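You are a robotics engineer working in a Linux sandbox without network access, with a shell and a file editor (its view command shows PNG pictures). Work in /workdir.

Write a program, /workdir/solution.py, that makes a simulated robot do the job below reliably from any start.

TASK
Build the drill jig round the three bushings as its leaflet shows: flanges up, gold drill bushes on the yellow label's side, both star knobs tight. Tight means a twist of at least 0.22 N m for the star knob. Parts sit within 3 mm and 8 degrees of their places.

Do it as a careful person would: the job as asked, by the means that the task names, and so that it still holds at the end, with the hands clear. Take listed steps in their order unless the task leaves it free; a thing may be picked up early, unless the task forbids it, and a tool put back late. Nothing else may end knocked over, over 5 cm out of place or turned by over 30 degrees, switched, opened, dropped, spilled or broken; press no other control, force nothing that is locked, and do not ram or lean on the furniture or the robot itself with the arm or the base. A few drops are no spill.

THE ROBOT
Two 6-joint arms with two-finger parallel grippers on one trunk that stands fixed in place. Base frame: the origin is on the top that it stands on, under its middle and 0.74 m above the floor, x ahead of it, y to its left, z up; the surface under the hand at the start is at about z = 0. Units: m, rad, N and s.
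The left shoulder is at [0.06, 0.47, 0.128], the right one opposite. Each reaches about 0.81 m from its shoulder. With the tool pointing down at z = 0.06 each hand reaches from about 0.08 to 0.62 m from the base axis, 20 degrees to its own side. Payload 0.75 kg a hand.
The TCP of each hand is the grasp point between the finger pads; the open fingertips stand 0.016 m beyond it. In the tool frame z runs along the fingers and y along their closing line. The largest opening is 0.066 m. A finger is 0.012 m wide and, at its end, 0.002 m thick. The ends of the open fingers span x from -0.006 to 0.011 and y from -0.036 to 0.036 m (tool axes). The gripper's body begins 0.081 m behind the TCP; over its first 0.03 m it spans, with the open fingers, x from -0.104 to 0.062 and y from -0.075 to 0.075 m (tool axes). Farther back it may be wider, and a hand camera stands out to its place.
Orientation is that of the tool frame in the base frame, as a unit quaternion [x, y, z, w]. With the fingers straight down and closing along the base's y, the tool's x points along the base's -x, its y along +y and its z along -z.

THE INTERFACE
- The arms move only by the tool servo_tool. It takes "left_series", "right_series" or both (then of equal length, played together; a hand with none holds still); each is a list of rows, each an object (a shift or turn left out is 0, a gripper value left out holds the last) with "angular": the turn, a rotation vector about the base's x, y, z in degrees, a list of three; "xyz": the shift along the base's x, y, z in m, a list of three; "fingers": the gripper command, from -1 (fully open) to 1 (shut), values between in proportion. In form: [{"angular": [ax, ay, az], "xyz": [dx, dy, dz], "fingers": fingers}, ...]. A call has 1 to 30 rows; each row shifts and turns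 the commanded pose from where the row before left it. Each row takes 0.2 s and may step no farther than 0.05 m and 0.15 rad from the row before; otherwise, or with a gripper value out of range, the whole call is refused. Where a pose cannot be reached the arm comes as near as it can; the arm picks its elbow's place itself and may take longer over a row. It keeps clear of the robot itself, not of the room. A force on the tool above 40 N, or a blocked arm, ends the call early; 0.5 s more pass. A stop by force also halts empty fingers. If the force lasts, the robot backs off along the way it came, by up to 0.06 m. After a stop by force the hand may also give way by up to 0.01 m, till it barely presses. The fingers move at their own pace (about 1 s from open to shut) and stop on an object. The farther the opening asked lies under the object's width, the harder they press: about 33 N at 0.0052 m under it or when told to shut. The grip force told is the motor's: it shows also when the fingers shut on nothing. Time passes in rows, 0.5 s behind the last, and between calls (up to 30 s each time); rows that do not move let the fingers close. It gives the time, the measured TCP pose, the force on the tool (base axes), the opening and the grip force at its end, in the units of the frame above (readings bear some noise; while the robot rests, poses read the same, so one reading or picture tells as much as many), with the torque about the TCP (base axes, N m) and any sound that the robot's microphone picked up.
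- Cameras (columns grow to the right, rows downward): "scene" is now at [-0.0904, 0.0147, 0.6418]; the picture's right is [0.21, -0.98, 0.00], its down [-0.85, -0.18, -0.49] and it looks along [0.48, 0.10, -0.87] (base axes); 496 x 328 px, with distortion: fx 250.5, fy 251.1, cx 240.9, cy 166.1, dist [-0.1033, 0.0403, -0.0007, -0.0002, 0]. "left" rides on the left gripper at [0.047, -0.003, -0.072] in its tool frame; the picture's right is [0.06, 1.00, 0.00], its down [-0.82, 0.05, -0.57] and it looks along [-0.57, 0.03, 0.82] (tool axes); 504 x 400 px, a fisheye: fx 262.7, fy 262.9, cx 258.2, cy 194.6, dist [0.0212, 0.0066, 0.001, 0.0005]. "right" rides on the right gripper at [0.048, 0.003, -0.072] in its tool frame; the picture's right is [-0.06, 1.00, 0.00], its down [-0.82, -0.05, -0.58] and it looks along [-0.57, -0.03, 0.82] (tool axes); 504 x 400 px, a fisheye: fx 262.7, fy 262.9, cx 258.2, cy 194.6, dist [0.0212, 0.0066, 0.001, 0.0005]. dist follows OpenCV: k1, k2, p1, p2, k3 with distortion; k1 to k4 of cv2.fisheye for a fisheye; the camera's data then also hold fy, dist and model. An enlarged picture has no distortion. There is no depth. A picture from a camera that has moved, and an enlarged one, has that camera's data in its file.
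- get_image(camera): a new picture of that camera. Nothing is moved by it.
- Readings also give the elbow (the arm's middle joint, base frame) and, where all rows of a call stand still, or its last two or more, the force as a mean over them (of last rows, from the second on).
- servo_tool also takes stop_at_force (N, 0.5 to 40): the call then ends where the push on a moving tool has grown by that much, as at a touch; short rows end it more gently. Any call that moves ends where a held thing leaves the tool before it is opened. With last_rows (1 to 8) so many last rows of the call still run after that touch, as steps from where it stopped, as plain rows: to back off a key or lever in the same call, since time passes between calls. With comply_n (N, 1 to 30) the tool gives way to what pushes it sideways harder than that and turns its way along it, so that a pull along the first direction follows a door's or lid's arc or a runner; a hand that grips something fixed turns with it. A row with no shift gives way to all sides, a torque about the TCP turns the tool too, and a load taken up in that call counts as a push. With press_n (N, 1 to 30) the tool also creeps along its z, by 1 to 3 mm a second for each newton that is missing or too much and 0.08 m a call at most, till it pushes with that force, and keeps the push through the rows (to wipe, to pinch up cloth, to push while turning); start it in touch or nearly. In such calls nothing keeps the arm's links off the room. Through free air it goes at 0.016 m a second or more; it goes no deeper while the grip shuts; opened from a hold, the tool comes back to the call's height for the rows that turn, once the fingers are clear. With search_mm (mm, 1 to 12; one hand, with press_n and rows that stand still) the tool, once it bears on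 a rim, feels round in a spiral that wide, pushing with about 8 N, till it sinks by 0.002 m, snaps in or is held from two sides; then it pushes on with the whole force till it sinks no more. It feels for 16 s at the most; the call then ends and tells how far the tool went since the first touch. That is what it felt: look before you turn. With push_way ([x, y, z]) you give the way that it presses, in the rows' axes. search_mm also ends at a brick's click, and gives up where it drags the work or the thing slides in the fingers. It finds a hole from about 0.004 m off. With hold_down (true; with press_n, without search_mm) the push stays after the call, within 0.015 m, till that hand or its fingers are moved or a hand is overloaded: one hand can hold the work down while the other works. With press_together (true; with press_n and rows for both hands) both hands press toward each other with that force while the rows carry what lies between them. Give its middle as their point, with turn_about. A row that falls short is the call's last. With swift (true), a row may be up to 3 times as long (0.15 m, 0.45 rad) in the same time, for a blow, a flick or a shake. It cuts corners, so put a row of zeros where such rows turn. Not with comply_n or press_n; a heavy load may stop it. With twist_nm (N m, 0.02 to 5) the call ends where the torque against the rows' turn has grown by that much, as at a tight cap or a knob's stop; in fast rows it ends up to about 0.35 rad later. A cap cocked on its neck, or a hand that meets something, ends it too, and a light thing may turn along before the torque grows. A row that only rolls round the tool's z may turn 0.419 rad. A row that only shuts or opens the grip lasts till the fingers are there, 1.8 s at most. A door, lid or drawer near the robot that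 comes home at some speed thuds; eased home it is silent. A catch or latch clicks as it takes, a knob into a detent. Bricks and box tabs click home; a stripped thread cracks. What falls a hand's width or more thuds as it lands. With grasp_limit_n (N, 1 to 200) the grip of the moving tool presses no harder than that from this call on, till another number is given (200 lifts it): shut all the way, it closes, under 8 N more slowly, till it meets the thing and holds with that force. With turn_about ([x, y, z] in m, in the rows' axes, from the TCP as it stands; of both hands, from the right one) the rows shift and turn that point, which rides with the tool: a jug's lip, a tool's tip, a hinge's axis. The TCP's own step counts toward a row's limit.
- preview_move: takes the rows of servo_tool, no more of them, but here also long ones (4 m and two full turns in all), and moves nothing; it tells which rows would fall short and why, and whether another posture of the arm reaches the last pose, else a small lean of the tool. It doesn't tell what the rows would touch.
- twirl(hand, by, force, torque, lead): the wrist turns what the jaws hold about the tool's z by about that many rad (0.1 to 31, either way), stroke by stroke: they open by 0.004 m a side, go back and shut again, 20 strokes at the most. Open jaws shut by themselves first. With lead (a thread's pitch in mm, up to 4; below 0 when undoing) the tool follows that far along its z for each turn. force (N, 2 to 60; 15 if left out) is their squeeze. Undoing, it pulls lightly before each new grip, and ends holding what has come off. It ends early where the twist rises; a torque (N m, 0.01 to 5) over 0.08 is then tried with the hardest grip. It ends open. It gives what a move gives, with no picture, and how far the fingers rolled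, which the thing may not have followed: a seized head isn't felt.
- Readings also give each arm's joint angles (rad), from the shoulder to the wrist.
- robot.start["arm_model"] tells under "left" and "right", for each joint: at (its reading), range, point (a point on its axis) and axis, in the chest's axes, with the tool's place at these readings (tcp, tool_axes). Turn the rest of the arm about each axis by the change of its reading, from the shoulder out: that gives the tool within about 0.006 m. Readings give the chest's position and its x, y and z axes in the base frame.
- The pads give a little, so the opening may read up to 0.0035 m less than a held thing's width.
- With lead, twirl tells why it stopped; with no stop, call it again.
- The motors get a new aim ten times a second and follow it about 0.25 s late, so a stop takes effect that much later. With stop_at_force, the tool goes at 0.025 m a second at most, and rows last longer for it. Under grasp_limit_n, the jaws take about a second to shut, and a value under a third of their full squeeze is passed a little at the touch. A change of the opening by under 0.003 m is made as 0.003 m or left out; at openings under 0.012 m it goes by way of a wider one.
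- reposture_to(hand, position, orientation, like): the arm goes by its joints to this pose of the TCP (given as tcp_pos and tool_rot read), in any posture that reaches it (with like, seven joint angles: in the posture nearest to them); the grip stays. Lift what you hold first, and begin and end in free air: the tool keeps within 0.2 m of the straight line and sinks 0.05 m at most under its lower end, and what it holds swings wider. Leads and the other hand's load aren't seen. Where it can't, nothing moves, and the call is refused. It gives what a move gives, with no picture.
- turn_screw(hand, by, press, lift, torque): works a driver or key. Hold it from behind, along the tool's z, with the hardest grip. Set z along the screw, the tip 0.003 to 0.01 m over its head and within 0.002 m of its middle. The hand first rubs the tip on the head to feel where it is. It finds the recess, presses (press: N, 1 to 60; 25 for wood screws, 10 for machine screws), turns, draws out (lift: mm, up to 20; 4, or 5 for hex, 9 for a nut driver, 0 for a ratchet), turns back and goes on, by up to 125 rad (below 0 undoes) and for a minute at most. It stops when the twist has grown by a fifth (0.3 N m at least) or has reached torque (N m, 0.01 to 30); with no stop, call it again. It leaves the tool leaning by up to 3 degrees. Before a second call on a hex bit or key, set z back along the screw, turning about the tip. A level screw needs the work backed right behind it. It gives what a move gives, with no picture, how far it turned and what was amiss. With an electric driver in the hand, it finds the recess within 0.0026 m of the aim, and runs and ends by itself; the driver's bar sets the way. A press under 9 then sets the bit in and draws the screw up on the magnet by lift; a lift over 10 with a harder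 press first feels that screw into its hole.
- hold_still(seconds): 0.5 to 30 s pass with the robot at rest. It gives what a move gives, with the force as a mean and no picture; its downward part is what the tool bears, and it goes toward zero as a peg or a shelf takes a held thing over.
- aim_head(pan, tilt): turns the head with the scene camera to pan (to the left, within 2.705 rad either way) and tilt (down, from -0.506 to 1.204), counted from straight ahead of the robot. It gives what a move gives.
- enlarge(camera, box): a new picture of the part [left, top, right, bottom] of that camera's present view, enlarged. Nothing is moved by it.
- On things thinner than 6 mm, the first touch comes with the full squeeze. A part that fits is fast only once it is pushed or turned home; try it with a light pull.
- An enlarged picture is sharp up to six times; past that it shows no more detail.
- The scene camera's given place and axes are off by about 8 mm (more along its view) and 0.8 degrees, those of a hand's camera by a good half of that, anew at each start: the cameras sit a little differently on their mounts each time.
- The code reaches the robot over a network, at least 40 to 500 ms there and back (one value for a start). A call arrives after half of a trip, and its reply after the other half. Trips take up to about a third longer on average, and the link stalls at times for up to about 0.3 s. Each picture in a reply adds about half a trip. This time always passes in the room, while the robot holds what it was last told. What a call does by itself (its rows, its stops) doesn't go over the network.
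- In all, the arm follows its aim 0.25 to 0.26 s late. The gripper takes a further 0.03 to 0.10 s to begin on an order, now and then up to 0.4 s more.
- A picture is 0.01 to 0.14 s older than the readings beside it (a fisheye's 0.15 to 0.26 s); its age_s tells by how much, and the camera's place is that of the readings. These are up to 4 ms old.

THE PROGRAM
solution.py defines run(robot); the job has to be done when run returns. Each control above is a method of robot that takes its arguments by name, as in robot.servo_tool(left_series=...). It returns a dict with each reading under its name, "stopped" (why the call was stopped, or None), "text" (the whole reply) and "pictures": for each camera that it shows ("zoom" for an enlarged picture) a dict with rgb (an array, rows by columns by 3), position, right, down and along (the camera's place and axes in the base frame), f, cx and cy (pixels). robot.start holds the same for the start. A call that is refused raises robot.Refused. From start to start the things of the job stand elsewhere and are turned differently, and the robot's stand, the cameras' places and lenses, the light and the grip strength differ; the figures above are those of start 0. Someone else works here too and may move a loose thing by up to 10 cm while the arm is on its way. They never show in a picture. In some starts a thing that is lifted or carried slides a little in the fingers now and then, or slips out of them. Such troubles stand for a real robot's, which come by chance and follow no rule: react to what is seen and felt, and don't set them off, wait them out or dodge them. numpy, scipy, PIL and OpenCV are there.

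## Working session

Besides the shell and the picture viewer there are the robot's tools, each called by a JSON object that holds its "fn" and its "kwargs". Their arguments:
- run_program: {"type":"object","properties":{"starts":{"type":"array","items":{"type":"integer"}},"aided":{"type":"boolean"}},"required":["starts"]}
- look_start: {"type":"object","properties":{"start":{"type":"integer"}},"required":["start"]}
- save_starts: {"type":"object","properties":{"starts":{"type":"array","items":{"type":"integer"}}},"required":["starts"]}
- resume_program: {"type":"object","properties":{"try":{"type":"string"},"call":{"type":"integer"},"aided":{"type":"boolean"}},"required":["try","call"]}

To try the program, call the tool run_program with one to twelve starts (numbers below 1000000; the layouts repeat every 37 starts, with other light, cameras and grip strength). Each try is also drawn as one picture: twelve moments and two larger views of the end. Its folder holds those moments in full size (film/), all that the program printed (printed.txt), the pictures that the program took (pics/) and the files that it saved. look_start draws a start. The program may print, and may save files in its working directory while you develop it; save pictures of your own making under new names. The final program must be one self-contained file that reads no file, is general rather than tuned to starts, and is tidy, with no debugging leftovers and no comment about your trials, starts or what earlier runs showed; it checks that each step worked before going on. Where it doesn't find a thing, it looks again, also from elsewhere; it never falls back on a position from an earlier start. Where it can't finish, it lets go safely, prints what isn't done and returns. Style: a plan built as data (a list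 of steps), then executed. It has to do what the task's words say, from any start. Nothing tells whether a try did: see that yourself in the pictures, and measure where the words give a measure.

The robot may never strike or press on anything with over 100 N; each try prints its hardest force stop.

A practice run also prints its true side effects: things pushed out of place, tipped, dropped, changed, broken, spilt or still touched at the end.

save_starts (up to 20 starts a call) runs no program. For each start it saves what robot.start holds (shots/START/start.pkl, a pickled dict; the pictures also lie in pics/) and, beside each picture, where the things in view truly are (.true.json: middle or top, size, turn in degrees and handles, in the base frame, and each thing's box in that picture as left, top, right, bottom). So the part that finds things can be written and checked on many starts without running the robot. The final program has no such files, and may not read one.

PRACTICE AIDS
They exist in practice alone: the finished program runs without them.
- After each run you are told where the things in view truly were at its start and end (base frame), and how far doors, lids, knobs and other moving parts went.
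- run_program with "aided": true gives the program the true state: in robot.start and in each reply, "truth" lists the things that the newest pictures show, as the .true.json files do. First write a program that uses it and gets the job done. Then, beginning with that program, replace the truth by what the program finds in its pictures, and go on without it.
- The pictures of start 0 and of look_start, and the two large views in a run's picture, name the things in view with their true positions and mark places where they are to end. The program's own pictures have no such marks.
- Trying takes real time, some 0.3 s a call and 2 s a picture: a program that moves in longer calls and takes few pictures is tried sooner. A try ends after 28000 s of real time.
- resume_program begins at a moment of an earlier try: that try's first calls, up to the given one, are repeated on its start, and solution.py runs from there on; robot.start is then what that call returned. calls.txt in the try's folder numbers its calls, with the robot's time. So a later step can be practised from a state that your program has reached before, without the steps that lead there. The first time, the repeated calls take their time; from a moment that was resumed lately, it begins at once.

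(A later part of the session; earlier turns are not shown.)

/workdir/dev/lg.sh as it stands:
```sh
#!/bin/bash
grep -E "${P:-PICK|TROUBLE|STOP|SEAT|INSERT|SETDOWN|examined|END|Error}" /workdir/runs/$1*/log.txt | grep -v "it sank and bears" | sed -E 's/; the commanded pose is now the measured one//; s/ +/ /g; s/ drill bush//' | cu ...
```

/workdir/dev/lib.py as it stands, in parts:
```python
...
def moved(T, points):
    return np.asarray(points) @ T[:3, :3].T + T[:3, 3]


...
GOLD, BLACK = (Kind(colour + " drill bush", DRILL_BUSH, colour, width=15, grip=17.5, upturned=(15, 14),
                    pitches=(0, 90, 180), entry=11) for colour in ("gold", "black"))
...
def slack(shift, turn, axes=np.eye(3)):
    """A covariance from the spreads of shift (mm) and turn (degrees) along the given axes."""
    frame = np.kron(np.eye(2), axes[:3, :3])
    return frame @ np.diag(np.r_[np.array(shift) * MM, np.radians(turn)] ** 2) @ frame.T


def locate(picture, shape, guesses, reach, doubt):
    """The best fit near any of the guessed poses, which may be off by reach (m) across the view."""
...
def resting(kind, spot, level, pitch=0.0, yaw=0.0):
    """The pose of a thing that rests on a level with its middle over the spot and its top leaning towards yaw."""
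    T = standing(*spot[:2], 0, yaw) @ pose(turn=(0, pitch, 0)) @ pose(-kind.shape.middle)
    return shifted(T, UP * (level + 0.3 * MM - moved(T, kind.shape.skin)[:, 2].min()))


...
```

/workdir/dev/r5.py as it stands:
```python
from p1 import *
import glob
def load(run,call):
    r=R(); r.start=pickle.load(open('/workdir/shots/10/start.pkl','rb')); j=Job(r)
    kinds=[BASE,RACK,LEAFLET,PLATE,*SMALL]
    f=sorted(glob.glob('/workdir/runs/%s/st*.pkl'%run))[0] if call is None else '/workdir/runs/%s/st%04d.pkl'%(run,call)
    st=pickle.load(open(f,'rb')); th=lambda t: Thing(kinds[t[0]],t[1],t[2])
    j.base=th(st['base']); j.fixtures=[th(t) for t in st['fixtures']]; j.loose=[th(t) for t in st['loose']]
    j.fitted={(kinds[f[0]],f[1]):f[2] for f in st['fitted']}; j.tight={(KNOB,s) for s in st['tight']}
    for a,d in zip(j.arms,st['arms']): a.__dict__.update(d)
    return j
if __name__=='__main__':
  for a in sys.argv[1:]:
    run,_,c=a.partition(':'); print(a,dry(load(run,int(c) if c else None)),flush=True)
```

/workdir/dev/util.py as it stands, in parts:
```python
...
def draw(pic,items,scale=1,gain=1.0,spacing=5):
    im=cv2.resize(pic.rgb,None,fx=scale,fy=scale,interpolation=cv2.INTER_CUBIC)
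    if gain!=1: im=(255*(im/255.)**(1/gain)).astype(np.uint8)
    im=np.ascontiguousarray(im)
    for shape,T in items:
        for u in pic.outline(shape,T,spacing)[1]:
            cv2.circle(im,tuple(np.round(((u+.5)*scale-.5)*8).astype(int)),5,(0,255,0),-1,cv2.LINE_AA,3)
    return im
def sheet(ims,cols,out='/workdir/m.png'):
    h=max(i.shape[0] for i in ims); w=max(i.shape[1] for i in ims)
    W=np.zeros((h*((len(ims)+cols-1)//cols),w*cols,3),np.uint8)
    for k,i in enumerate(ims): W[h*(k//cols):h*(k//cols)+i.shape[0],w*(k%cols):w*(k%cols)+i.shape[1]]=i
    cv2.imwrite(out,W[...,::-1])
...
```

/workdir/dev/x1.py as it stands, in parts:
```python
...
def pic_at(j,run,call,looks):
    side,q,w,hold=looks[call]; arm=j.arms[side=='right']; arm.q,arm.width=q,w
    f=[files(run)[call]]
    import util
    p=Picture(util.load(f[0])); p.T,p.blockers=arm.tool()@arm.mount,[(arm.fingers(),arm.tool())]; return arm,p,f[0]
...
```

View /workdir/runs/050_start36/m.png

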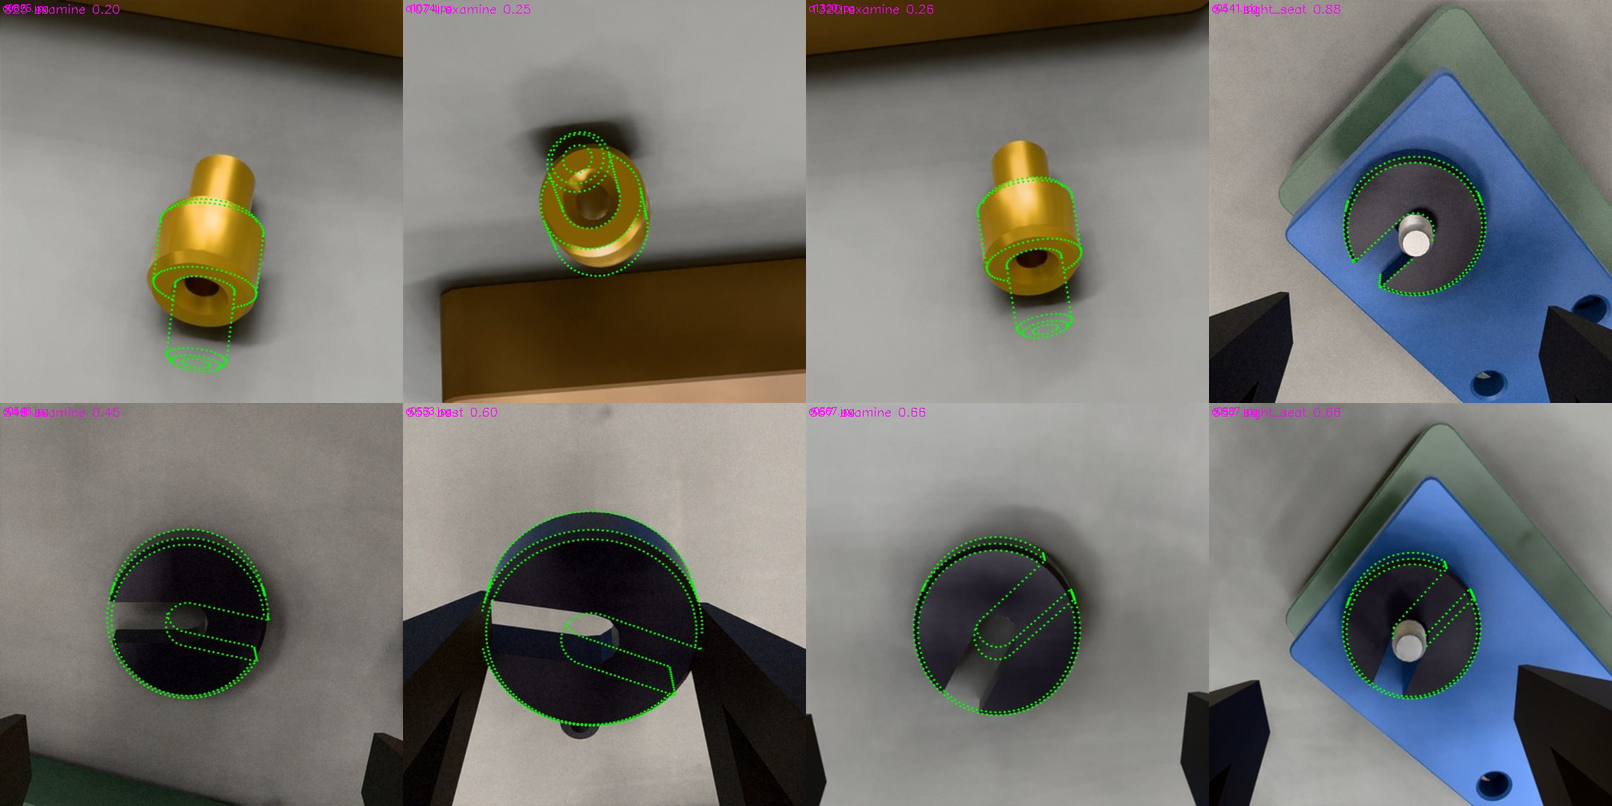

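```bash
cd /workdir/dev; cat x1.py; cat util.py | head -60; cat src/35_survey.py
```

```text
from r5 import *
import re
@lru_cache(None)
def files(run):
    d='/workdir/runs/'+run; fs=sorted((f for f in glob.glob(d+'/pics/*.png') if '/000_' not in f),key=lambda f:int(f.split('/')[-1].split('_')[0]))
    cs=[int(l.split()[0]) for l in open(d+'/calls.txt') if 'get_image' in l or 'enlarge' in l]
    assert len(cs)==len(fs),(len(cs),len(fs)); return dict(zip(cs,fs))
def pic_at(j,run,call,looks):
    side,q,w,hold=looks[call]; arm=j.arms[side=='right']; arm.q,arm.width=q,w
    f=[files(run)[call]]
    import util
    p=Picture(util.load(f[0])); p.T,p.blockers=arm.tool()@arm.mount,[(arm.fingers(),arm.tool())]; return arm,p,f[0]
def flip(kind,T): return T@pose(kind.shape.middle)@pose(turn=(0,np.pi,0))@pose(-kind.shape.middle)
if __name__=='__main__':
  for run in sys.argv[1:]:
    looks=pickle.load(open('/workdir/runs/%s/looks.pkl'%run,'rb')); L=open('/workdir/runs/%s/log.txt'%run).read().split('\n'); out=[]
    for k,l in enumerate(L):
        m=re.match(r'\[(\d+)\] PICK t=\d+ \w+ (.*) at \[([^\]]*)\] pitch (\d+)',l)
        if not m: continue
        ex=next((x for x in L[k:k+14] if 'examined' in x),None)
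        if not ex: continue
        j=load(run,int(m[1])); pos=np.array(m[3].split(),float)*MM; t=min(j.loose,key=lambda t:norm(t.middle-pos))
        if 180 not in t.kind.pitches: continue
        arm,p,f=pic_at(j,run,int(ex[1:ex.index(']')]),looks); s=[]
        for T in (t.T,flip(t.kind,t.T)):
            turns=[0] if t.kind.alike is ROUND and abs(T[2,2])>.9 else range(-12,13,3)
            fit=locate(p,t.kind.shape,turned(T,turns,(-4,2)),.018,slack((4,4,2),(.4,.4,4))); s.append((fit.support,fit.count,(fit.T-T)[2,3]*1e3))
        out.append('%s%s%s %.2f/%.2f'%(t.kind.name[:2],m[1],'' if m[4]=='0' else 'p'+m[4],s[0][0],s[1][0])+('!(z%.0f/%.0f)'%(s[0][2],s[1][2]) if s[1][0]>s[0][0]-.1 else ''))
    print(run,'; '.join(out),flush=True)
import sys, json, pickle, glob
sys.path.insert(0,'/workdir/dev')
import lib
from lib import *
np.set_printoptions(precision=4, suppress=True, linewidth=200)
def load(path):
    d=json.load(open(path.replace('.png','.json'))); d['rgb']=cv2.imread(path)[...,::-1].copy(); return d
def draw(pic,items,scale=1,gain=1.0,spacing=5):
    im=cv2.resize(pic.rgb,None,fx=scale,fy=scale,interpolation=cv2.INTER_CUBIC)
    if gain!=1: im=(255*(im/255.)**(1/gain)).astype(np.uint8)
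    im=np.ascontiguousarray(im)
    for shape,T in items:
        for u in pic.outline(shape,T,spacing)[1]:
            cv2.circle(im,tuple(np.round(((u+.5)*scale-.5)*8).astype(int)),5,(0,255,0),-1,cv2.LINE_AA,3)
    return im
def sheet(ims,cols,out='/workdir/m.png'):
    h=max(i.shape[0] for i in ims); w=max(i.shape[1] for i in ims)
    W=np.zeros((h*((len(ims)+cols-1)//cols),w*cols,3),np.uint8)
    for k,i in enumerate(ims): W[h*(k//cols):h*(k//cols)+i.shape[0],w*(k%cols):w*(k%cols)+i.shape[1]]=i
    cv2.imwrite(out,W[...,::-1])
def scatter(sets,xr,yr,size=(250,220),title=''):
    im=np.full((size[1],size[0],3),255,np.uint8)
    f=lambda x,y:(int((x-xr[0])/(xr[1]-xr[0])*(size[0]-1)),int((yr[1]-y)/(yr[1]-yr[0])*(size[1]-1)))
    for rg,ax in((xr,0),(yr,1)):
        st=min([s for s in(.01,.02,.05,.1,.2,.5,1,2,5,10,20,50,100) if (rg[1]-rg[0])/s<=14])
        for v in np.arange(np.ceil(rg[0]/st),rg[1]/st)*st:
            a,b=(f(v,yr[0]),f(v,yr[1])) if ax==0 else (f(xr[0],v),f(xr[1],v))
            cv2.line(im,a,b,(120,120,120) if abs(v)<1e-9 else (225,225,225))
        title+=' d%g'%st
    for (x,y),c in sets:
        for p in zip(np.atleast_1d(x),np.atleast_1d(y)): cv2.circle(im,f(*p),2,c,-1)
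    cv2.putText(im,title,(3,12),0,0.4,(0,0,0)); cv2.rectangle(im,(0,0),(size[0]-1,size[1]-1),(0,0,0)); return im
def geofit(make,g,views,reaches=(5,4,3,2,1.5,1.5),fixed=(),spread=1.0,quiet=False):
    """views: list of [picture, T, slack]; returns g and refined poses"""
    g=np.array(g,float); g0=g.copy(); Ts=[v[1] for v in views]
    for reach in reaches:
        H=np.eye(len(g))/spread**2; b=H@(g0-g); sup=[]; sh=make(*g); shs=[make(*(g+1e-4*e)) for e in np.eye(len(g))]
        for k,(p,T0,sl) in enumerate(views):
            rr=reach*max(1,0.25*MM/p.pixel_size(Ts[k][:3,3]))
            f=refine(p,sh,Ts[k],sl,(rr,rr)); T=Ts[k]=f.T; sup.append(f.support)
            eye=moved(inverse(T),p.T[:3,3]); step=3.013*norm(np.clip(eye,sh.low,sh.high)-eye)/p.f[0]
            pts,tan=sh.edges(eye,step); w=moved(T,pts); u=p.pixels(w)
            keep=p.holds(u)&~sh.hides(pts,eye)&p.visible(w)
            n=unit(p.pixels(moved(T,pts+1e-4*tan))-u)[:,::-1]*[-1,1]
            d,ok=p.nearest_edges(u,n,rr); cols=[]
            for j,s2 in enumerate(shs):
                p2=s2.edges(eye,step)[0]
                cols.append(((p.pixels(moved(T,p2))-u)*n).sum(1)/1e-4 if len(p2)==len(pts) and j not in fixed else 0*d)
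            pull=np.stack([((p.pixels(w+1e-5*e)-u)*n).sum(1) for e in np.eye(3)],1)/1e-5
            A=np.c_[pull,np.cross(w-T[:3,3],pull)]@np.linalg.cholesky(sl+1e-12*np.eye(6)); G=np.stack(cols,1)
            s=max(rr/3,.5); W=keep*ok/(1+(d/s)**2)**2/s**2
            P=np.linalg.inv(A.T*W@A+np.eye(6)); B=G.T*W@A
            H+=G.T*W@G-B@P@B.T; b+=G.T*W@d-B@P@(A.T*W@d)
        g=g+np.linalg.solve(H,b)
        if not quiet: print(reach,g.round(2),np.mean(sup).round(2))
    print('+-',np.sqrt(np.diag(np.linalg.inv(H))).round(2))
    return g,Ts
def truth(s):
    T={}
    for c in ['scene','left','right']:


# ---------------------------------------------------------------- finding things

def sharpened(robot, camera, wide, points, counts, focal=800.0):
    """The part of a picture that shows the points, stitched from so many enlargements across and down."""
    pixels, tiles = np.clip(wide.pixels(points), 0, wide.size), []
    xs, ys = (np.linspace(a, b, n + 1) for a, b, n in zip(pixels.min(0), pixels.max(0), counts))
    for (left, right), (top, bottom) in itertools.product(zip(xs, xs[1:]), zip(ys, ys[1:])):
        corners = np.clip([left - 3, top - 3, right + 3, bottom + 3], 0, np.tile(wide.size, 2))
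        tiles.append(Picture(robot.enlarge(camera=camera, box=[int(v) for v in corners])["pictures"]["zoom"], wide.T))
    picture = stitch(wide, tiles, focal)
    picture.blockers = list(wide.blockers)
    return picture


def stitch(wide, tiles, focal):
    """One picture from enlarged tiles, each brought to the exposure of the wide picture."""
    boxes = [(np.array([[0, 0], tile.size]) - tile.centre) * focal / tile.f for tile in tiles]
    low, high = np.min(boxes, (0, 1)), np.max(boxes, (0, 1))
    rgb = np.zeros((*(high - low).astype(int)[::-1], 3), np.uint8)
    for tile, corners in zip(tiles, boxes):
        own = grid(*(np.arange(10, n - 10, 12) for n in tile.size))
        same = np.clip(wide.pixels(tile.T[:3, 3] + tile.rays(own)), 0, wide.size - 1).astype(int)
        gain = np.median((wide.rgb[same[:, 1], same[:, 0]] + 1.0) / (tile.rgb[own[:, 1], own[:, 0]] + 1.0), 0)
        warp = np.c_[np.diag(focal / tile.f), corners[0] - low]
        cv2.warpAffine(np.uint8(np.minimum(tile.rgb * gain, 255)), warp, rgb.shape[1::-1], rgb, cv2.INTER_LINEAR,
                       cv2.BORDER_TRANSPARENT)
    right, down, along, position = wide.told[:3].T
    return Picture({"rgb": rgb, "f": focal, "cx": -low[0], "cy": -low[1], "position": position,
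                    "right": right, "down": down, "along": along}, wide.T)


def colours(picture):
    """Masks of the colours, judged against the grey bench."""
    bench = picture.pixels(grid(np.linspace(0.1, 0.5, 30), np.linspace(-0.45, 0.45, 40), [0]))
    x, y = bench[picture.holds(bench)].astype(int).T
    light, redness, blueness = np.moveaxis(picture.tones - np.median(picture.tones[y, x], 0), -1, 0)
    return {"green": (redness < -0.12) & (blueness < 0.12),
            "blue": (blueness > 0.25) & (redness < -0.1),
            "wood": (redness > 0.15) & (blueness < -0.25),
            "beige": (redness > 0.05) & (blueness < -0.12),
            "red": redness > 0.55,
            "gold": (redness < 0.55) & (blueness < -0.35),
            "black": (light < -0.3) & (np.abs(redness) < 0.3) & (np.abs(blueness) < 0.4) | (light < -0.95),
            "grey": (np.abs(redness) < 0.2) & (np.abs(blueness) < 0.3) | (light < -0.95)}


def share(picture, mask, points):
    """The share of the points that show on the mask."""
    pixels = picture.pixels(points)
    x, y = np.round(pixels[picture.holds(pixels)]).astype(int).T
    return mask[y, x].mean() if len(x) else 0.0


def find_large(picture, kind, mask, mark, turns):
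    """Finds a large thing from a patch of its colour, which lies about the point mark of its frame."""
    closed = cv2.morphologyEx(np.uint8(mask), cv2.MORPH_CLOSE, np.ones((3, 3)))
    _, patches, stats, _ = cv2.connectedComponentsWithStats(closed)
    guesses = []
    for patch in 1 + np.argsort(-stats[1:, cv2.CC_STAT_AREA])[:8]:
        spots = picture.on_level(np.argwhere(patches == patch)[:, ::-1], mark[2])[:, :2]
        centre, sides, angle = cv2.minAreaRect(np.float32(spots))
        if 0.08 < max(sides) < 0.4 and norm(centre) < 0.9:
            along = np.radians(angle + 90 * (sides[1] > sides[0]))
            for turn, twist in itertools.product(turns, (-0.06, -0.03, 0, 0.03, 0.06)):
                T = standing(*centre, mark[2], along + turn + twist) @ pose(-np.array(mark))
                guesses.append(slide_onto(picture, kind.shape, T, 0.03))
    guesses.sort(key=lambda guess: -guess[1])
    fits = [refine(picture, kind.shape, T, slack((5, 5, 6), (1, 1, 2))) for T, _ in guesses[:3]]
    return max(fits, key=lambda fit: fit.support, default=Fit(pose()))


def label_side(picture, gold, T):
    """The base's pose with its label on the side where yellow shows, or None."""
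    label = grid(np.linspace(-28, 28, 15), np.linspace(-37, -27, 5), [24]) * MM
    poses = [T, T @ standing(0, 0, 0, np.pi)]
    shares = [share(picture, gold, moved(T, label)) for T in poses]
    return poses[np.argmax(shares)] if abs(shares[0] - shares[1]) > 0.25 else None


def resting(kind, spot, level, pitch=0.0, yaw=0.0):
    """The pose of a thing that rests on a level with its middle over the spot and its top leaning towards yaw."""
    T = standing(*spot[:2], 0, yaw) @ pose(turn=(0, pitch, 0)) @ pose(-kind.shape.middle)
    return shifted(T, UP * (level + 0.3 * MM - moved(T, kind.shape.skin)[:, 2].min()))


def slabs_of(things):
    return [(SOLE if thing.kind is BASE else thing.kind.shape, thing.T) for thing in things
            if thing.kind in (BASE, RACK, PLATE)]


def level_under(spot, things, margin=0.0):
    """The height of the highest slab under a spot, or of the bench; the slabs count as wider by the margin."""
    return max([T[2, 3] + slab.height for slab, T in slabs_of(things)
                if (np.abs(moved(inverse(T), spot)[:2]) < slab.half + margin).all()], default=0.0)


def attitudes(kind, pitch):
    """The pitch with each yaw that is worth trying for a kind, in rad."""
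    yaws = range(0, 360, 20) if pitch % 180 else range(0, 360 // len(kind.alike), 15)
    return np.radians([(pitch, yaw) for yaw in yaws])


def busy_spots(picture, known):
    """Pixels round which there are curved edges that no known thing explains, strongest first."""
    contrast = norm(cv2.morphologyEx(picture.tones, cv2.MORPH_GRADIENT, np.ones((3, 3))))
    field = picture.edge_field(1) * np.minimum(contrast / 0.3, 1)
    for thing in known:
        for x, y in np.round(picture.outline(thing.kind.shape, thing.T, 1)[1]).astype(int):
            field[y - 3:y + 4, x - 3:x + 4] = 0
    size = picture.pixel_size(picture.on_level(picture.size / 2, 0))
    strength, real, imaginary = (cv2.GaussianBlur(np.float32(part), (0, 0), 7 * MM / size)
                                 for part in (np.abs(field), field.real, field.imag))
    busy = strength - np.hypot(real, imaginary)
    peaks = np.argwhere((busy == cv2.dilate(busy, np.ones((int(14 * MM / size),) * 2))) & (busy > 0.025))
    return peaks[np.argsort(-busy[tuple(peaks.T)]), ::-1]


def paintwork(picture, kind, T):
    """Points of a thing that face the camera and have its kind's colour."""
    skin, eye = kind.shape.skin, moved(inverse(T), picture.T[:3, 3])
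    skin = skin[(skin[:, 2] > kind.painted[0] * MM) & (skin[:, 2] < kind.painted[1] * MM)]
    skin = skin[::len(skin) // 300 + 1]
    return moved(T, skin[~kind.shape.hides(skin + 0.5 * MM * unit(eye - skin), eye)])


def true_to_colour(picture, kind, T):
    """Whether a thing's colour suits its kind, where another kind has the same shape."""
    points = paintwork(picture, kind, T)
    golden = share(picture, picture.tones[..., 2] < -0.35, points[picture.visible(points)]) > 0.2
    return kind not in (GOLD, BLACK) or golden == (kind is GOLD)


def judge(picture, masks, kind, T):
    """Fits a resting thing to the picture and scores it by its edges all round and by its colour."""
    shape = kind.shape
    T = refine(picture, shape, T, slack((2, 2, 0.5), (0.5, 0.5, 8)), (2.5, 1.5)).T
    _, pixels, normals = picture.outline(shape, T, 1.5)
    eye = moved(inverse(T), picture.T[:3, 3])
    across = pixels + np.array([-1, 0, 1])[:, None, None] * normals * 0.8
    x, y = np.round(across).astype(int).T
    match = (picture.edge_field(1)[y, x].T * (normals @ [1, -1j]) ** 2).real.max(0)
    rays = picture.rays(np.vstack([pixels + 1.5 * normals, pixels - 1.5 * normals])) @ T[:3, :3]
    weight = np.where(shape.hides(eye + 2 * rays, eye).reshape(2, -1).all(0), 0.3, 1)
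    facing = unit(pixels - picture.pixels(moved(T, shape.middle))) @ arc(1, 0, 0.75)[0][:, :2].T
    facing = np.maximum(facing, 0) ** 4 * weight[:, None]
    edges = np.sqrt(np.maximum(match @ facing / (facing.sum(0) + 0.5), 0)).mean() ** 2
    colour = min(1.0, share(picture, masks[kind.colour], paintwork(picture, kind, T)) / 0.7)
    return Thing(kind, T, edges * colour * (1 if lean_of(T) < 0.2 else 0.95))


def guesses_at(picture, masks, pixel, kind, known, reach):
    """For each pitch of a kind, the best fit near a pixel, on the bench or on a slab."""
    spots = {level: picture.on_level(pixel, level + kind.shape.middle[2])
             for level in [0.0] + [T[2, 3] + slab.height for slab, T in slabs_of(known)]}
    if share(picture, masks[kind.colour], spots[0] + grid(*[np.linspace(-reach, reach, 9)] * 2, [0])) < 0.04:
        return []

    def bears(level, spot, margin):
        return level_under(spot, known, -margin) <= level <= level_under(spot, known, margin)

    def fits(level, turns):
        tries = [slide_onto(picture, kind.shape, resting(kind, spots[level], level, *turn), reach) for turn in turns]
        things = [Thing(kind, T) for T, _ in sorted(tries, key=lambda result: -result[1])]
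        things = [t for t in things if bears(level, t.middle, 2 * MM) and picture.visible(t.middle[None])[0]]
        return [judge(picture, masks, kind, thing.T) for thing in things[:3]]

    levels, found = [level for level in spots if bears(level, spots[level], reach)], []
    for pitch in kind.pitches:
        things = [thing for level in levels for thing in fits(level, attitudes(kind, pitch))]
        found += sorted(things, key=lambda thing: -thing.score)[:1]
    return found


def clash(a, b):
    """Whether two things would take up the same room."""
    if (a.kind is PLATE) != (b.kind is PLATE):
        return False
    return norm(a.middle - b.middle) < 0.75 * sum(t.kind.shape.high[0] for t in (a, b))


def twins(picture, a, b):
    """Whether two things of a kind are one and the same in the picture."""
    eye = picture.T[:3, 3]
    way = unit(a.middle - eye)
    return a.kind is b.kind and norm(np.cross(b.middle - eye, way)) < a.kind.shape.high[0]


def find_small(picture, kinds, known, centre, reach):
    """Guesses at the small parts that lie within reach (in x and y) of a centre and are not known yet."""
    masks, pixels, guesses = colours(picture), busy_spots(picture, known), []
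    spots = picture.on_level(pixels, 0.012)
    worthwhile = (np.abs(spots[:, :2] - centre[:2]) < reach).all(1) & on_bench(spots) & picture.visible(spots)
    picture.blockers += slabs_of(known)
    for pixel, spot in zip(pixels[worthwhile], spots[worthwhile]):
        explained = any(t.score > 0.6 and norm(picture.pixels(t.middle) - pixel) * picture.pixel_size(spot)
                        < t.kind.shape.high[0] and picture.visible(t.middle[None])[0]
                        for t in guesses + known if t.kind in SMALL)
        if not explained:
            guesses += [guess for kind in kinds for guess in guesses_at(picture, masks, pixel, kind, known, 0.014)]
    return [guess for guess in guesses if not any(
        twins(picture, guess, thing) or thing.score > 0.9 and clash(guess, thing) for thing in known)]


def on_bench(spot):
    return (np.abs(spot[..., :2] - [0.27, 0]) < [0.37, 0.63]).all(-1)


def likeliest(guesses, wanted):
    """The best of the guesses, at most as many of each kind as wanted."""
    found = []
    for guess in sorted(guesses, key=lambda t: -t.score * t.kind.width ** 0.15):
        if (guess.score > 0.4 and sum(t.kind is guess.kind for t in found) < wanted[guess.kind]
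                and not any(clash(guess, t) for t in found)):
            found.append(guess)
    return found
```

```bash
cd /workdir/dev; cat r5.py | head -30; cat > x2.py <<'E'
from x1 import *
import util
run='050_start36'; looks=pickle.load(open('/workdir/runs/%s/looks.pkl'%run,'rb')); ims=[]
for st,call in ((820,825),(1069,1074),(1315,1320)):
    j=load(run,st); t=[t for t in j.loose if t.kind is GOLD][0]
    arm,p,f=pic_at(j,run,call,looks)
    print('guess axis',t.T[:3,2], t.middle*1e3)
    ims.append(util.draw(p,[(GOLD.shape,t.T)]))
    for pitch in (70,80,90,100,110):
        gs=[resting(GOLD,t.middle,z,np.radians(pitch),np.radians(y)) for y in range(0,360,6) for z in (-.002,.003)]
        fit=locate(p,GOLD.shape,gs,.018,slack((4,4,2),(.4,.4,4)))
        print(call,pitch,'%.2f'%fit.support,fit.count,fit.T[:3,2],np.degrees(np.arctan2(fit.T[1,2],fit.T[0,2])).round(),moved(fit.T,GOLD.shape.middle)*1e3)
        if pitch==90: ims.append(util.draw(p,[(GOLD.shape,fit.T)]))
util.sheet(ims,4)
E
python3 x2.py
```

```text
from p1 import *
import glob
def load(run,call):
    r=R(); r.start=pickle.load(open('/workdir/shots/10/start.pkl','rb')); j=Job(r)
    kinds=[BASE,RACK,LEAFLET,PLATE,*SMALL]
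    f=sorted(glob.glob('/workdir/runs/%s/st*.pkl'%run))[0] if call is None else '/workdir/runs/%s/st%04d.pkl'%(run,call)
    st=pickle.load(open(f,'rb')); th=lambda t: Thing(kinds[t[0]],t[1],t[2])
    j.base=th(st['base']); j.fixtures=[th(t) for t in st['fixtures']]; j.loose=[th(t) for t in st['loose']]
    j.fitted={(kinds[f[0]],f[1]):f[2] for f in st['fitted']}; j.tight={(KNOB,s) for s in st['tight']}
    for a,d in zip(j.arms,st['arms']): a.__dict__.update(d)
    return j
if __name__=='__main__':
  for a in sys.argv[1:]:
    run,_,c=a.partition(':'); print(a,dry(load(run,int(c) if c else None)),flush=True)
guess axis [-0.1762 -0.9844  0.    ] [ 284.9982 -447.5106    7.5051]
825 70 0.48 216 [-0.3425 -0.8753  0.3414] -111.0 [ 285.9349 -449.8643    7.2118]
825 80 0.40 167 [-0.3923 -0.9024  0.1783] -113.0 [ 286.0258 -448.8441    5.088 ]
825 90 0.20 86 [-0.4113 -0.9115  0.0008] -114.0 [ 286.6593 -448.9937    8.993 ]
825 100 0.24 104 [ 0.4233  0.8889 -0.175 ] 65.0 [ 282.5232 -456.4248    5.7775]
825 110 0.34 151 [ 0.3388  0.8774 -0.3396] 69.0 [ 282.5757 -458.1803    9.6068]
guess axis [-0.4555 -0.8903  0.0001] [ 284.9137 -448.4853    8.4288]
1074 70 0.54 188 [-0.3696 -0.8635  0.3431] -113.0 [ 285.018  -452.4031    5.7099]
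1074 80 0.41 143 [-0.299  -0.9383  0.174 ] -108.0 [ 287.1803 -447.5733    4.0591]
1074 90 0.35 132 [-0.3807 -0.9247 -0.0005] -112.0 [ 285.2315 -451.7625    8.3106]
1074 100 0.27 99 [ 0.3735  0.9107 -0.1766] 68.0 [ 286.8896 -448.9054    4.5291]
1074 110 0.30 116 [ 0.5189  0.7827 -0.3438] 56.0 [ 287.1299 -451.7982    2.477 ]
guess axis [-0.4419 -0.8971  0.0003] [ 283.5173 -448.405     5.1153]
1320 70 0.50 198 [-0.367  -0.8652  0.3416] -113.0 [ 285.9375 -449.5725    7.4416]
1320 80 0.38 141 [-0.3595 -0.916   0.178 ] -111.0 [ 286.3714 -448.712     5.5457]
1320 90 0.23 84 [ 0.3885  0.9214 -0.001 ] 67.0 [ 283.8503 -454.8353    2.6017]
1320 100 0.28 106 [ 0.3263  0.9292 -0.1735] 71.0 [ 283.2268 -456.9842    7.193 ]
1320 110 0.29 114 [ 0.3665  0.8664 -0.3393] 67.0 [ 282.7567 -457.439     9.0399]
```

```bash
cd /workdir/dev; P='PICK|TROUBLE|wanted' N=100 W=200 ./lg.sh 050_start33; cat src/40_arm.py
```

```text
[58] PICK t=130 right spigot at [ 186. -258. 22.] pitch 0 lean 0.00 yaw -105 -> [337. -82. 10.] cost 0.36 open 32
[86] PICK t=175 right spigot at [ 161. -355. 22.] pitch 0 lean -0.25 yaw -135 -> [338. 42. 10.] cost 0.86 open 32
[114] PICK t=216 right spigot at [ 602. -266. 22.] pitch 0 lean -0.25 yaw 45 -> [337. -18. 10.] cost 0.88 open 32
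[123] TROUBLE the fingers missed the spigot
[138] PICK t=244 left spigot at [-96. 80. 12.] pitch 90 lean -0.65 yaw 0 -> [120. 40. 0.] cost 3.94 open 32
[140] TROUBLE the left arm was at the end of its reach
[140] q [ 1.67 0.32 1.29 -0.23 1.74 -0.66] wanted [ 2.29 0.6 1.12 -0.5 1.85 -0.92] err [ 220.87 -25.22 53.81 -211.5 299.76 826.55]
[154] PICK t=293 left spigot at [-96. 82. 12.] pitch 90 lean 0.82 yaw -180 -> [120. 100. 0.] cost 4.01 open 32
[156] TROUBLE the left arm was at the end of its reach
[156] q [ 1.76 0.41 1.33 -0.37 1.75 1.77] wanted [ 2.33 0.69 1.03 -0.62 1.98 2.21] err [215.78 -24.43 12. 214.66 382.65 146.14]
[170] PICK t=340 left spigot at [-96. 80. 12.] pitch 90 lean -0.46 yaw 12 -> [120. -20. 0.] cost 4.76 open 32
[172] TROUBLE the left arm was at the end of its reach
[172] q [ 1.72 0.09 1.7 -0.41 1.48 -0.44] wanted [ 2.37 0.28 1.63 -0.63 1.4 -0.54] err [233.35 -1.54 36.64 -7.32 218.74 823.25]
[186] PICK t=388 left spigot at [-96. 80. 12.] pitch 90 lean -0.65 yaw 0 -> [120. 40. 0.] cost 5.45 open 32
[188] TROUBLE the left arm was at the end of its reach
[188] q [ 1.68 0.36 1.3 -0.36 1.8 -0.66] wanted [ 2.28 0.6 1.11 -0.5 1.85 -0.92] err [ 242.67 -15.13 45.92 -178.65 129.17 809.83]
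[203] PICK t=438 right spigot at [ 522. -313. 12.] pitch 103 lean 0.00 yaw -150 -> [ 425. -225. 17.] cost 0.14 open 32
[222] PICK t=500 right spigot at [ 442. -239. 12.] pitch 103 lean -0.72 yaw 135 -> [ 460. -260. 0.] cost 6.50 open 32
[242] PICK t=541 right spigot at [ 461. -259. 22.] pitch 0 lean 0.00 yaw -30 -> [337. -18. 10.] cost 0.51 open 32
[268] PICK t=576 left bushing at [206. 204. 13.] pitch 0 lean 0.00 yaw 105 -> [338. 43. 34.] cost 0.36 open 60
[296] PICK t=627 left bushing at [321. 381. 13.] pitch 0 lean -0.25 yaw 105 -> [337. -19. 34.] cost 0.96 open 60
[321] PICK t=669 right bushing at [ 121. -102. 13.] pitch 0 lean 0.00 yaw -75 -> [337. -81. 34.] cost 0.35 open 60
[349] PICK t=715 left pillar at [475. 304. 18.] pitch 0 lean 0.00 yaw 30 -> [337. 95. 24.] cost 0.60 open 38
[378] PICK t=764 left pillar at [356. 193. 18.] pitch 0 lean 0.00 yaw 75 -> [140. 40. 0.] cost 0.06 open 38
[398] PICK t=801 right pillar at [141. 39. 18.] pitch 0 lean 0.00 yaw -75 -> [ 336. -134. 24.] cost 0.23 open 38
[428] PICK t=848 right black at [ 201. -100. 23.] pitch 0 lean 0.00 yaw -75 -> [ 120. -160. 0.] cost 0.05 open 31
[446] PICK t=894 right plate at [229. -10. 6.] pitch 0 lean 0.00 yaw -97 -> [337. -20. 60.] cost 0.49 open 66
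[491] PICK t=968 left washer at [447. 96. 4.] pitch 0 lean 0.00 yaw -108 -> [335. 94. 72.] cost 0.38 open 50
[520] PICK t=1012 left washer at [206. 307. 5.] pitch 0 lean 0.00 yaw 140 -> [160. 40. 0.] cost 0.13 open 50
[538] PICK t=1049 right washer at [160. 40. 5.] pitch 0 lean 0.00 yaw -135 -> [ 338. -134. 72.] cost 0.37 open 50
[565] PICK t=1090 right star knob at [420. -8. 13.] pitch 0 lean 0.25 yaw -74 -> [220. -20. 0.] cost 2.77 open 46
[583] PICK t=1124 right star knob at [221. -19. 13.] pitch 0 lean 0.00 yaw -105 -> [ 338. -134. 81.] cost 0.12 open 53
[608] PICK t=1162 right star knob at [ 537. -193. 13.] pitch 0 lean -0.25 yaw 67 -> [200. -20. 0.] cost 0.55 open 53
[627] PICK t=1200 left star knob at [200. -20. 13.] pitch 0 lean 0.00 yaw 90 -> [337. 95. 81.] cost 0.17 open 53
[764] PICK t=1469 right gold at [ 418. -116. 11.] pitch 0 lean 0.25 yaw -15 -> [319. -81. 61.] cost 0.86 open 31
[794] PICK t=1513 right gold at [ 280. -406. 11.] pitch 0 lean 0.00 yaw -150 -> [319. -20. 61.] cost 0.53 open 31
[822] PICK t=1555 right gold at [ 289. -134. 10.] pitch 180 lean 0.88 yaw 180 -> [180. 30. 7.] cost 9.27 open 31
[842] PICK t=1618 left gold at [182. 42. 8.] pitch 90 lean 0.88 yaw 90 -> [180. 40. 0.] cost 5.38 open 31
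[869] PICK t=1680 left gold at [181. 38. 10.] pitch 0 lean 0.00 yaw 75 -> [318. 43. 61.] cost 0.33 open 31
[895] PICK t=1717 right black at [ 120. -158. 10.] pitch 0 lean 0.00 yaw -75 -> [355. -82. 61.] cost 0.36 open 31
[926] PICK t=1761 right black at [ 417. -357. 10.] pitch 0 lean 0.00 yaw -75 -> [355. -20. 61.] cost 0.50 open 31
[952] PICK t=1802 right black at [ 317. -208. 10.] pitch 0 lean -0.25 yaw 90 -> [356. 43. 61.] cost 2.33 open 31


# ---------------------------------------------------------------- the arms

class Trouble(Exception):
    """A step did not work; the state is safe, and the step may be tried afresh."""


def about_y(angle):
    c, s = np.cos(angle), np.sin(angle)
    return np.array([[c, 0, s], [0, 1, 0], [-s, 0, c]])


def about_z(angle):
    c, s = np.cos(angle), np.sin(angle)
    return np.array([[c, -s, 0], [s, c, 0], [0, 0, 1]])


def pointing(yaw, lean=0.0):
    """Tool axes: fingers down, camera looking towards yaw; lean swings the fingertips that way."""
    return about_z(yaw) @ about_y(np.pi - lean)


class Arm:
    """One arm: its kinematics, its calibration, and motion that allows for the joints' friction."""
    JOINTS = [0, 1, 3, 4, 5, 6]
    # The spread of the calibrated errors: six joint offsets and the sag of three joints.
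    ERROR_SPREAD = np.array([0.02, 0.02, 0.02, 0.04, 0.04, 0.04, 0.01, 0.01, 0.01])

    def __init__(self, robot, side):
        self.robot, self.side = robot, side
        start = robot.start
        model = start["arm_model"][side]
        points, at = np.array(model["point"]), np.array(model["at"])[self.JOINTS]
        self.limits = np.array(model["range"])[self.JOINTS]
        self.sign = np.sign(model["axis"][0][2])
        self.shoulder = points[1] + np.round(start["chest position"], 3)
        self.upper = (about_z(self.sign * at[0]) @ about_y(at[1])).T @ (points[3] - points[1])
        self.fore, self.hand = norm(points[5] - points[3]), norm(model["tcp"] - points[5])
        self.lens = Picture(start["pictures"][side])
        self.errors = np.zeros(len(self.ERROR_SPREAD))
        self.aim, self.way, self.bias, self.doubt = None, np.zeros(6), np.zeros(6), 3.0
        self.held, self.hold = None, None
        self.shunned = []   # tool poses that have led to trouble
        self.wall = 0.59    # how far aside there is known to be room
        self.take(start)
        self.mount = inverse(self.chain(self.q)) @ self.lens.told

    def links(self, q):
        """The elbow's place and the tool's pose for joint angles q."""
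        R = about_z(self.sign * q[0]) @ about_y(q[1])
        elbow = self.shoulder + R @ self.upper
        R = R @ about_y(q[2])
        wrist = elbow + self.fore * R[:, 2]
        R = R @ about_z(self.sign * q[3]) @ about_y(q[4]) @ about_z(self.sign * q[5])
        return elbow, pose(wrist + self.hand * R[:, 2], R)

    def chain(self, q):
        return self.links(q)[1]

    def unchain(self, T):
        """The joint angles (elbow up, wrist bent down) that give the pose T, or None."""
        x, y, z = T[:3, 3] - self.hand * T[:3, 2] - self.shoulder
        span, upper = norm([x, y, z]), norm(self.upper)
        if not abs(upper - self.fore) < span < upper + self.fore:
            return None
        slope = np.arctan2(np.hypot(x, y), z)
        first = slope - np.arccos((span ** 2 + upper ** 2 - self.fore ** 2) / (2 * span * upper))
        second = slope + np.arccos((span ** 2 + self.fore ** 2 - upper ** 2) / (2 * span * self.fore))
        bearing, lift = np.arctan2(y, x), first - np.arctan2(self.upper[0], self.upper[2])
        W = (about_z(bearing) @ about_y(second)).T @ T[:3, :3]
        return np.array([self.sign * bearing, lift, second - lift, self.sign * np.arctan2(W[1, 2], W[0, 2]),
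                         np.arccos(np.clip(W[2, 2], -1, 1)), self.sign * np.arctan2(W[2, 1], -W[2, 0])])

    def bends(self, q, errors):
        """How far the true joint angles lie from the read ones."""
        levers = np.sin([q[1] + 0.2, q[1] + q[2], q[1] + q[2] + q[4]])
        loads = np.array([[0.7, 0.4, 0.1], [0, 0.8, 0.2], [0, 0, 1]]) @ levers * errors[6:9]
        return errors[:6] + [0, loads[0], loads[1], 0, loads[2], 0]

    def tool(self, q=None, errors=None):
        """The tool's true pose."""
        q, errors = self.q if q is None else q, self.errors if errors is None else errors
        return self.chain(q + self.bends(q, errors))

    def eased(self, T):
        """The pose T or, where the elbow would be nearly straight, that pose leaned about the held thing's foot."""
        pivot = (T @ self.hold if self.held else T)[:3, 3]
        wrist, home = T[:3, 3] - self.hand * T[:3, 2] - pivot, self.shoulder - pivot
        span = 0.995 * (norm(self.upper) + self.fore)
        cosines = np.array([wrist @ home, (wrist @ wrist + home @ home - span ** 2) / 2]) / norm(wrist) / norm(home)
        excess = max(np.subtract(*np.arccos(np.clip(cosines, -1, 1))), 0)
        return pose(pivot, excess * unit(np.cross(wrist, home))) @ pose(-pivot) @ T

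    def solve(self, T):
        """The joint readings at which the tool truly has the pose T, eased if need be; None if it is out of reach."""
        true = self.unchain(self.eased(T))
        if true is None or true[2] < 0.28:
            return None
        return true - self.bends(true - self.bends(true, self.errors), self.errors)

    def take(self, reply):
        """Takes in a reply's readings; the tool's and elbow's places refine the rounded angles."""
        self.reply = reply
        told = np.array(reply[self.side + "_joint angles"])[self.JOINTS]
        T = pose(reply[self.side + "_tcp_pos"], Rotation.from_quat(reply[self.side + "_tool_rot"]).as_matrix())

        def misfit(q):
            elbow, tool = self.links(q)
            return np.r_[difference(tool, T) / ([1e-4] * 3 + [8e-4] * 3),
                         (elbow - reply[self.side + "_elbow"]) / 3e-4, (q - told) / 8e-4]

        self.q = told - np.linalg.lstsq(slopes(misfit, told), misfit(told), rcond=None)[0]
        self.width = reply[self.side + "_width"]

    def aim_for(self, q, way):
        """The command that brings the joints to q, moving each its way, against weight and friction."""
        reach = norm((self.chain(q)[:3, 3] - self.shoulder)[:2])
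        droop = np.array([0, 0.062 * reach - 0.0015, 0.002, 0, 0.005, 0])
        friction = np.array([0.0027, 0.011 + 0.021 * reach, 0.004, 0.0023, 0.0015, 0.0032])
        return q - droop + friction * way - self.bias

    def affirm(self):
        """Commands the aim outright, which keeps the robot's commanded pose in step with it."""
        T = self.chain(self.aim)
        with contextlib.suppress(self.robot.Refused):
            self.take(self.robot.reposture_to(hand=self.side, position=T[:3, 3].tolist(),
                                              orientation=Rotation.from_matrix(T[:3, :3]).as_quat().tolist(),
                                              like=np.insert(self.aim, 2, 0).tolist()))

    def anchor(self):
        """Makes the commanded pose known, by commanding the one at which the arm rests."""
        self.aim, self.way = self.aim_for(self.q, 0), np.zeros(6)
        self.affirm()

    def rows(self, path):
        """Rows for servo_tool that lead the joints along the path, after taking up their slack."""
        if self.aim is None:
            self.anchor()
        aims, previous = [], self.q
        for q in path:
            way = np.where(np.abs(q - previous) > 3e-4, np.sign(q - previous), self.way)
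            if not aims and len(path) > 1 and (way != self.way).any():
                aims.append(self.aim_for(previous, 0.8 * way))
            aims.append(self.aim_for(q, way))
            self.way, previous = way, q
        rows = []
        for aim in aims:
            change = difference(self.chain(aim), self.chain(self.aim))
            only_rolls = np.abs(aim - self.aim)[:5].max() < 1e-9
            if only_rolls:
                change[3:] = self.chain(aim)[:3, 2] * self.sign * (aim - self.aim)[5]
            pieces = int(max(norm(change[:3]) / 0.049, norm(change[3:]) / (0.4 if only_rolls else 0.148))) + 1
            rows += [{"xyz": list(change[:3] / pieces), "angular": list(np.degrees(change[3:]) / pieces)}] * pieces
            self.aim = aim
        return rows

    def play(self, rows, **options):
        """Sends one call's rows and tells whether they ran to their end."""
        self.take(self.robot.servo_tool(**{self.side + "_series": rows}, **options))
        if self.reply["stopped"] or "out of reach" in self.reply["text"]:
            self.aim = None
            return False
        return True

    def send(self, rows):
        for first in range(0, len(rows), 30):
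            if not self.play(rows[first:first + 30]):
                raise Trouble(f"the {self.side} arm was {self.reply['stopped'] or 'at the end of its reach'}")

    def follow(self, path, free=True):
        """Moves along a path of joint angles. In free air, the arm learns from where it comes to rest."""
        length = norm((path[-1] - self.q)[:5])
        self.doubt += 0.1 + 2 * length
        self.send(self.rows(path))
        if not free:
            return
        if length > 0.5:
            self.affirm()
        error = difference(self.tool(), self.tool(path[-1]))
        if norm(error[:3]) > 0.03 or norm(error[3:]) > 0.1:
            self.aim, self.bias, self.doubt = None, np.zeros(6), 3.0
            raise Trouble(f"the {self.side} arm did not arrive")
        self.doubt /= 1 + self.doubt
        self.bias += self.doubt * np.clip(self.q - path[-1], -0.03, 0.03)

    def press(self, force, **options):
        """Presses straight down with the force."""
        self.aim = None
        self.play([{}] * 4, press_n=force, push_way=[0, 0, -1], **options)

    @property
    def roll(self):
        """How far the hand is turned on its wrist, clockwise as seen from behind."""
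        return self.sign * self.q[5]

    def twist(self, angle, step=0.148, **options):
        """Turns the hand clockwise on its wrist, and tells whether it went all the way."""
        if self.aim is None:
            self.anchor()
        count = int(abs(angle) / step) + 1
        row = {"angular": list(np.degrees(self.chain(self.aim)[:3, 2] * angle / count))}
        self.aim[5], self.way[5] = self.aim[5] + self.sign * angle, np.sign(self.sign * angle)
        return self.play([row] * count, **options)

    def torque(self):
        """The clockwise twist that the hand exerts when it points down."""
        return self.reply[self.side + "_ft_torque"][2]

    def posture(self, T):
        q = self.solve(T)
        if q is None:
            raise Trouble("a pose lies out of reach")
        return q

    def straight(self, T, step=0.03, start=None):
        """Joint angles along the straight way to T, easing to a stop."""
        start = self.tool() if start is None else start
        change = difference(T, start)
        count = int(max(norm(change[:3]) / step, norm(change[3:]) / 0.12)) + 1
        parts = np.linspace(0, 1, count + 1)[1:]
        if norm(change[:3]) / count > 0.006 or norm(change[3:]) / count > 0.04:
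            parts = np.r_[parts[:-1], 1 - 0.4 / count, 1 - 0.1 / count, 1]
        return [self.posture(nudged(start, part * change)) for part in parts]

    def swing(self, start, end):
        """Joint angles along a smooth arc between two postures that does not dip under its lower end."""
        first, last = self.tool(start), self.tool(end)
        count = int(max(norm(last[:3, 3] - first[:3, 3]) / 0.03, np.abs(end - start).max() / 0.1)) + 3
        path = []
        for part in (1 - np.cos(np.linspace(0, np.pi, count + 1)[1:])) / 2:
            q = start + part * (end - start)
            T = self.tool(q)
            raised = self.solve(shifted(T, UP * max(min(first[2, 3], last[2, 3]) - T[2, 3], 0)))
            path.append(q if raised is None else raised)
        return path

    def rise(self, height):
        """Joint angles along the way straight up, if the arm can go there."""
        T = shifted(self.tool(), UP * height)
        return self.straight(T) if height > 0.004 and self.solve(T) is not None else [self.q]

    def wind_back(self, T):
        """Rolls the open hand round just over the pose T, and lowers it there."""
        over = shifted(T, UP * max(self.tool()[2, 3] - T[2, 3], 0.006))
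        end = self.posture(over)
        self.follow([np.r_[end[:5], self.q[5]], end] + self.straight(T, 0.012, over))

    def move(self, T, step=0.03, free=True):
        self.follow(self.straight(T, step), free)

    def settle(self, T):
        """Makes up what is left of a move to T, and tells whether the tool is there."""
        for _ in range(2):
            if 1.8 * MM < norm(difference(self.tool(), T)[:3]) < 10 * MM:
                self.move(T)
        return norm(difference(self.tool(), T)[:3]) < 6 * MM

    def wall_gap(self, q):
        upper = pose(self.shoulder, about_z(self.sign * q[0]) @ about_y(q[1]))
        corners = np.vstack([moved(upper, ELBOW_CORNERS), moved(self.chain(q), HAND_CORNERS)])
        return self.wall - (np.sign(self.shoulder[1]) * corners[:, 1]).max()

    def body_gap(self, q):
        """How much farther the hand is from the arm's foot and from the head's pole than the robot requires."""
        x, y, z = moved(self.chain(q), KEEP_OFF[:, :3]).T
        foot = norm(np.c_[x - self.shoulder[0], y - self.shoulder[1], np.maximum(z - 0.044, 0)])
        pole = np.hypot(x - POLE_LEAN * z, y) + 0.062
        return (np.minimum(foot, pole) - KEEP_OFF[:, 3]).min()

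    def strain(self, T):
        """How ill the pose T suits the arm; infinite where it is out of reach."""
        q = self.solve(T)
        if q is None:
            return np.inf
        margin = (np.minimum(q - self.limits[:, 0], self.limits[:, 1] - q) - [0.1, 0.1, 0.2, 0.2, 0.08, 0.15]).min()
        if margin < 0 or q[4] < 0.25 or self.wall_gap(q) < 0.015:
            return np.inf
        lean, room = norm(difference(self.tool(q), T)[3:]), self.body_gap(q)
        shunned = sum(norm(difference(T, other) / ([0.015] * 3 + [0.4] * 3)) < 1 for other in self.shunned)
        if lean > 0.12 or room < 0 or shunned > 1:
            return np.inf
        shortfalls = np.maximum([0.75 - q[2], 0.45 - q[4], 0.2 - margin, 0.025 - room], 0)
        return shortfalls @ [6, 6, 2, 100] + 30 * lean + 1.5 * shunned

    @contextlib.contextmanager
    def trying(self, T):
        """Shuns the pose T from now on if the work done there leads to trouble."""
        self.shunned.append(T)
        yield
        self.shunned.pop()

    def spread(self, width):
        """Sets the fingers' opening; 0 shuts them with their full squeeze."""
        self.send([{"fingers": float(np.clip(1 - 2 * width / OPENING, -1, 1))}])

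    def fingers(self):
        width = round(self.width / MM, 1)
        return fingers(width, width)

    def look(self, points=None):
        """A picture from the hand's camera, enlarged round the points if there are any."""
        if points is None:
            reply = self.robot.get_image(camera=self.side)
        else:
            self.lens.T = self.tool() @ self.mount
            pixels = self.lens.pixels(points)
            middle = np.clip((pixels.min(0) + pixels.max(0)) / 2, 45, self.lens.size - 45)
            half = np.clip(np.ptp(pixels, axis=0).max() / 2, 42, 170)
            corners = np.clip([middle - half, middle + half], 0, self.lens.size)
            reply = self.robot.enlarge(camera=self.side, box=[int(v) for v in corners.ravel()])
        picture = Picture(reply["pictures"][self.side if points is None else "zoom"])
        picture.T, picture.blockers = self.tool() @ self.mount, [(self.fingers(), self.tool())]
        return picture
```

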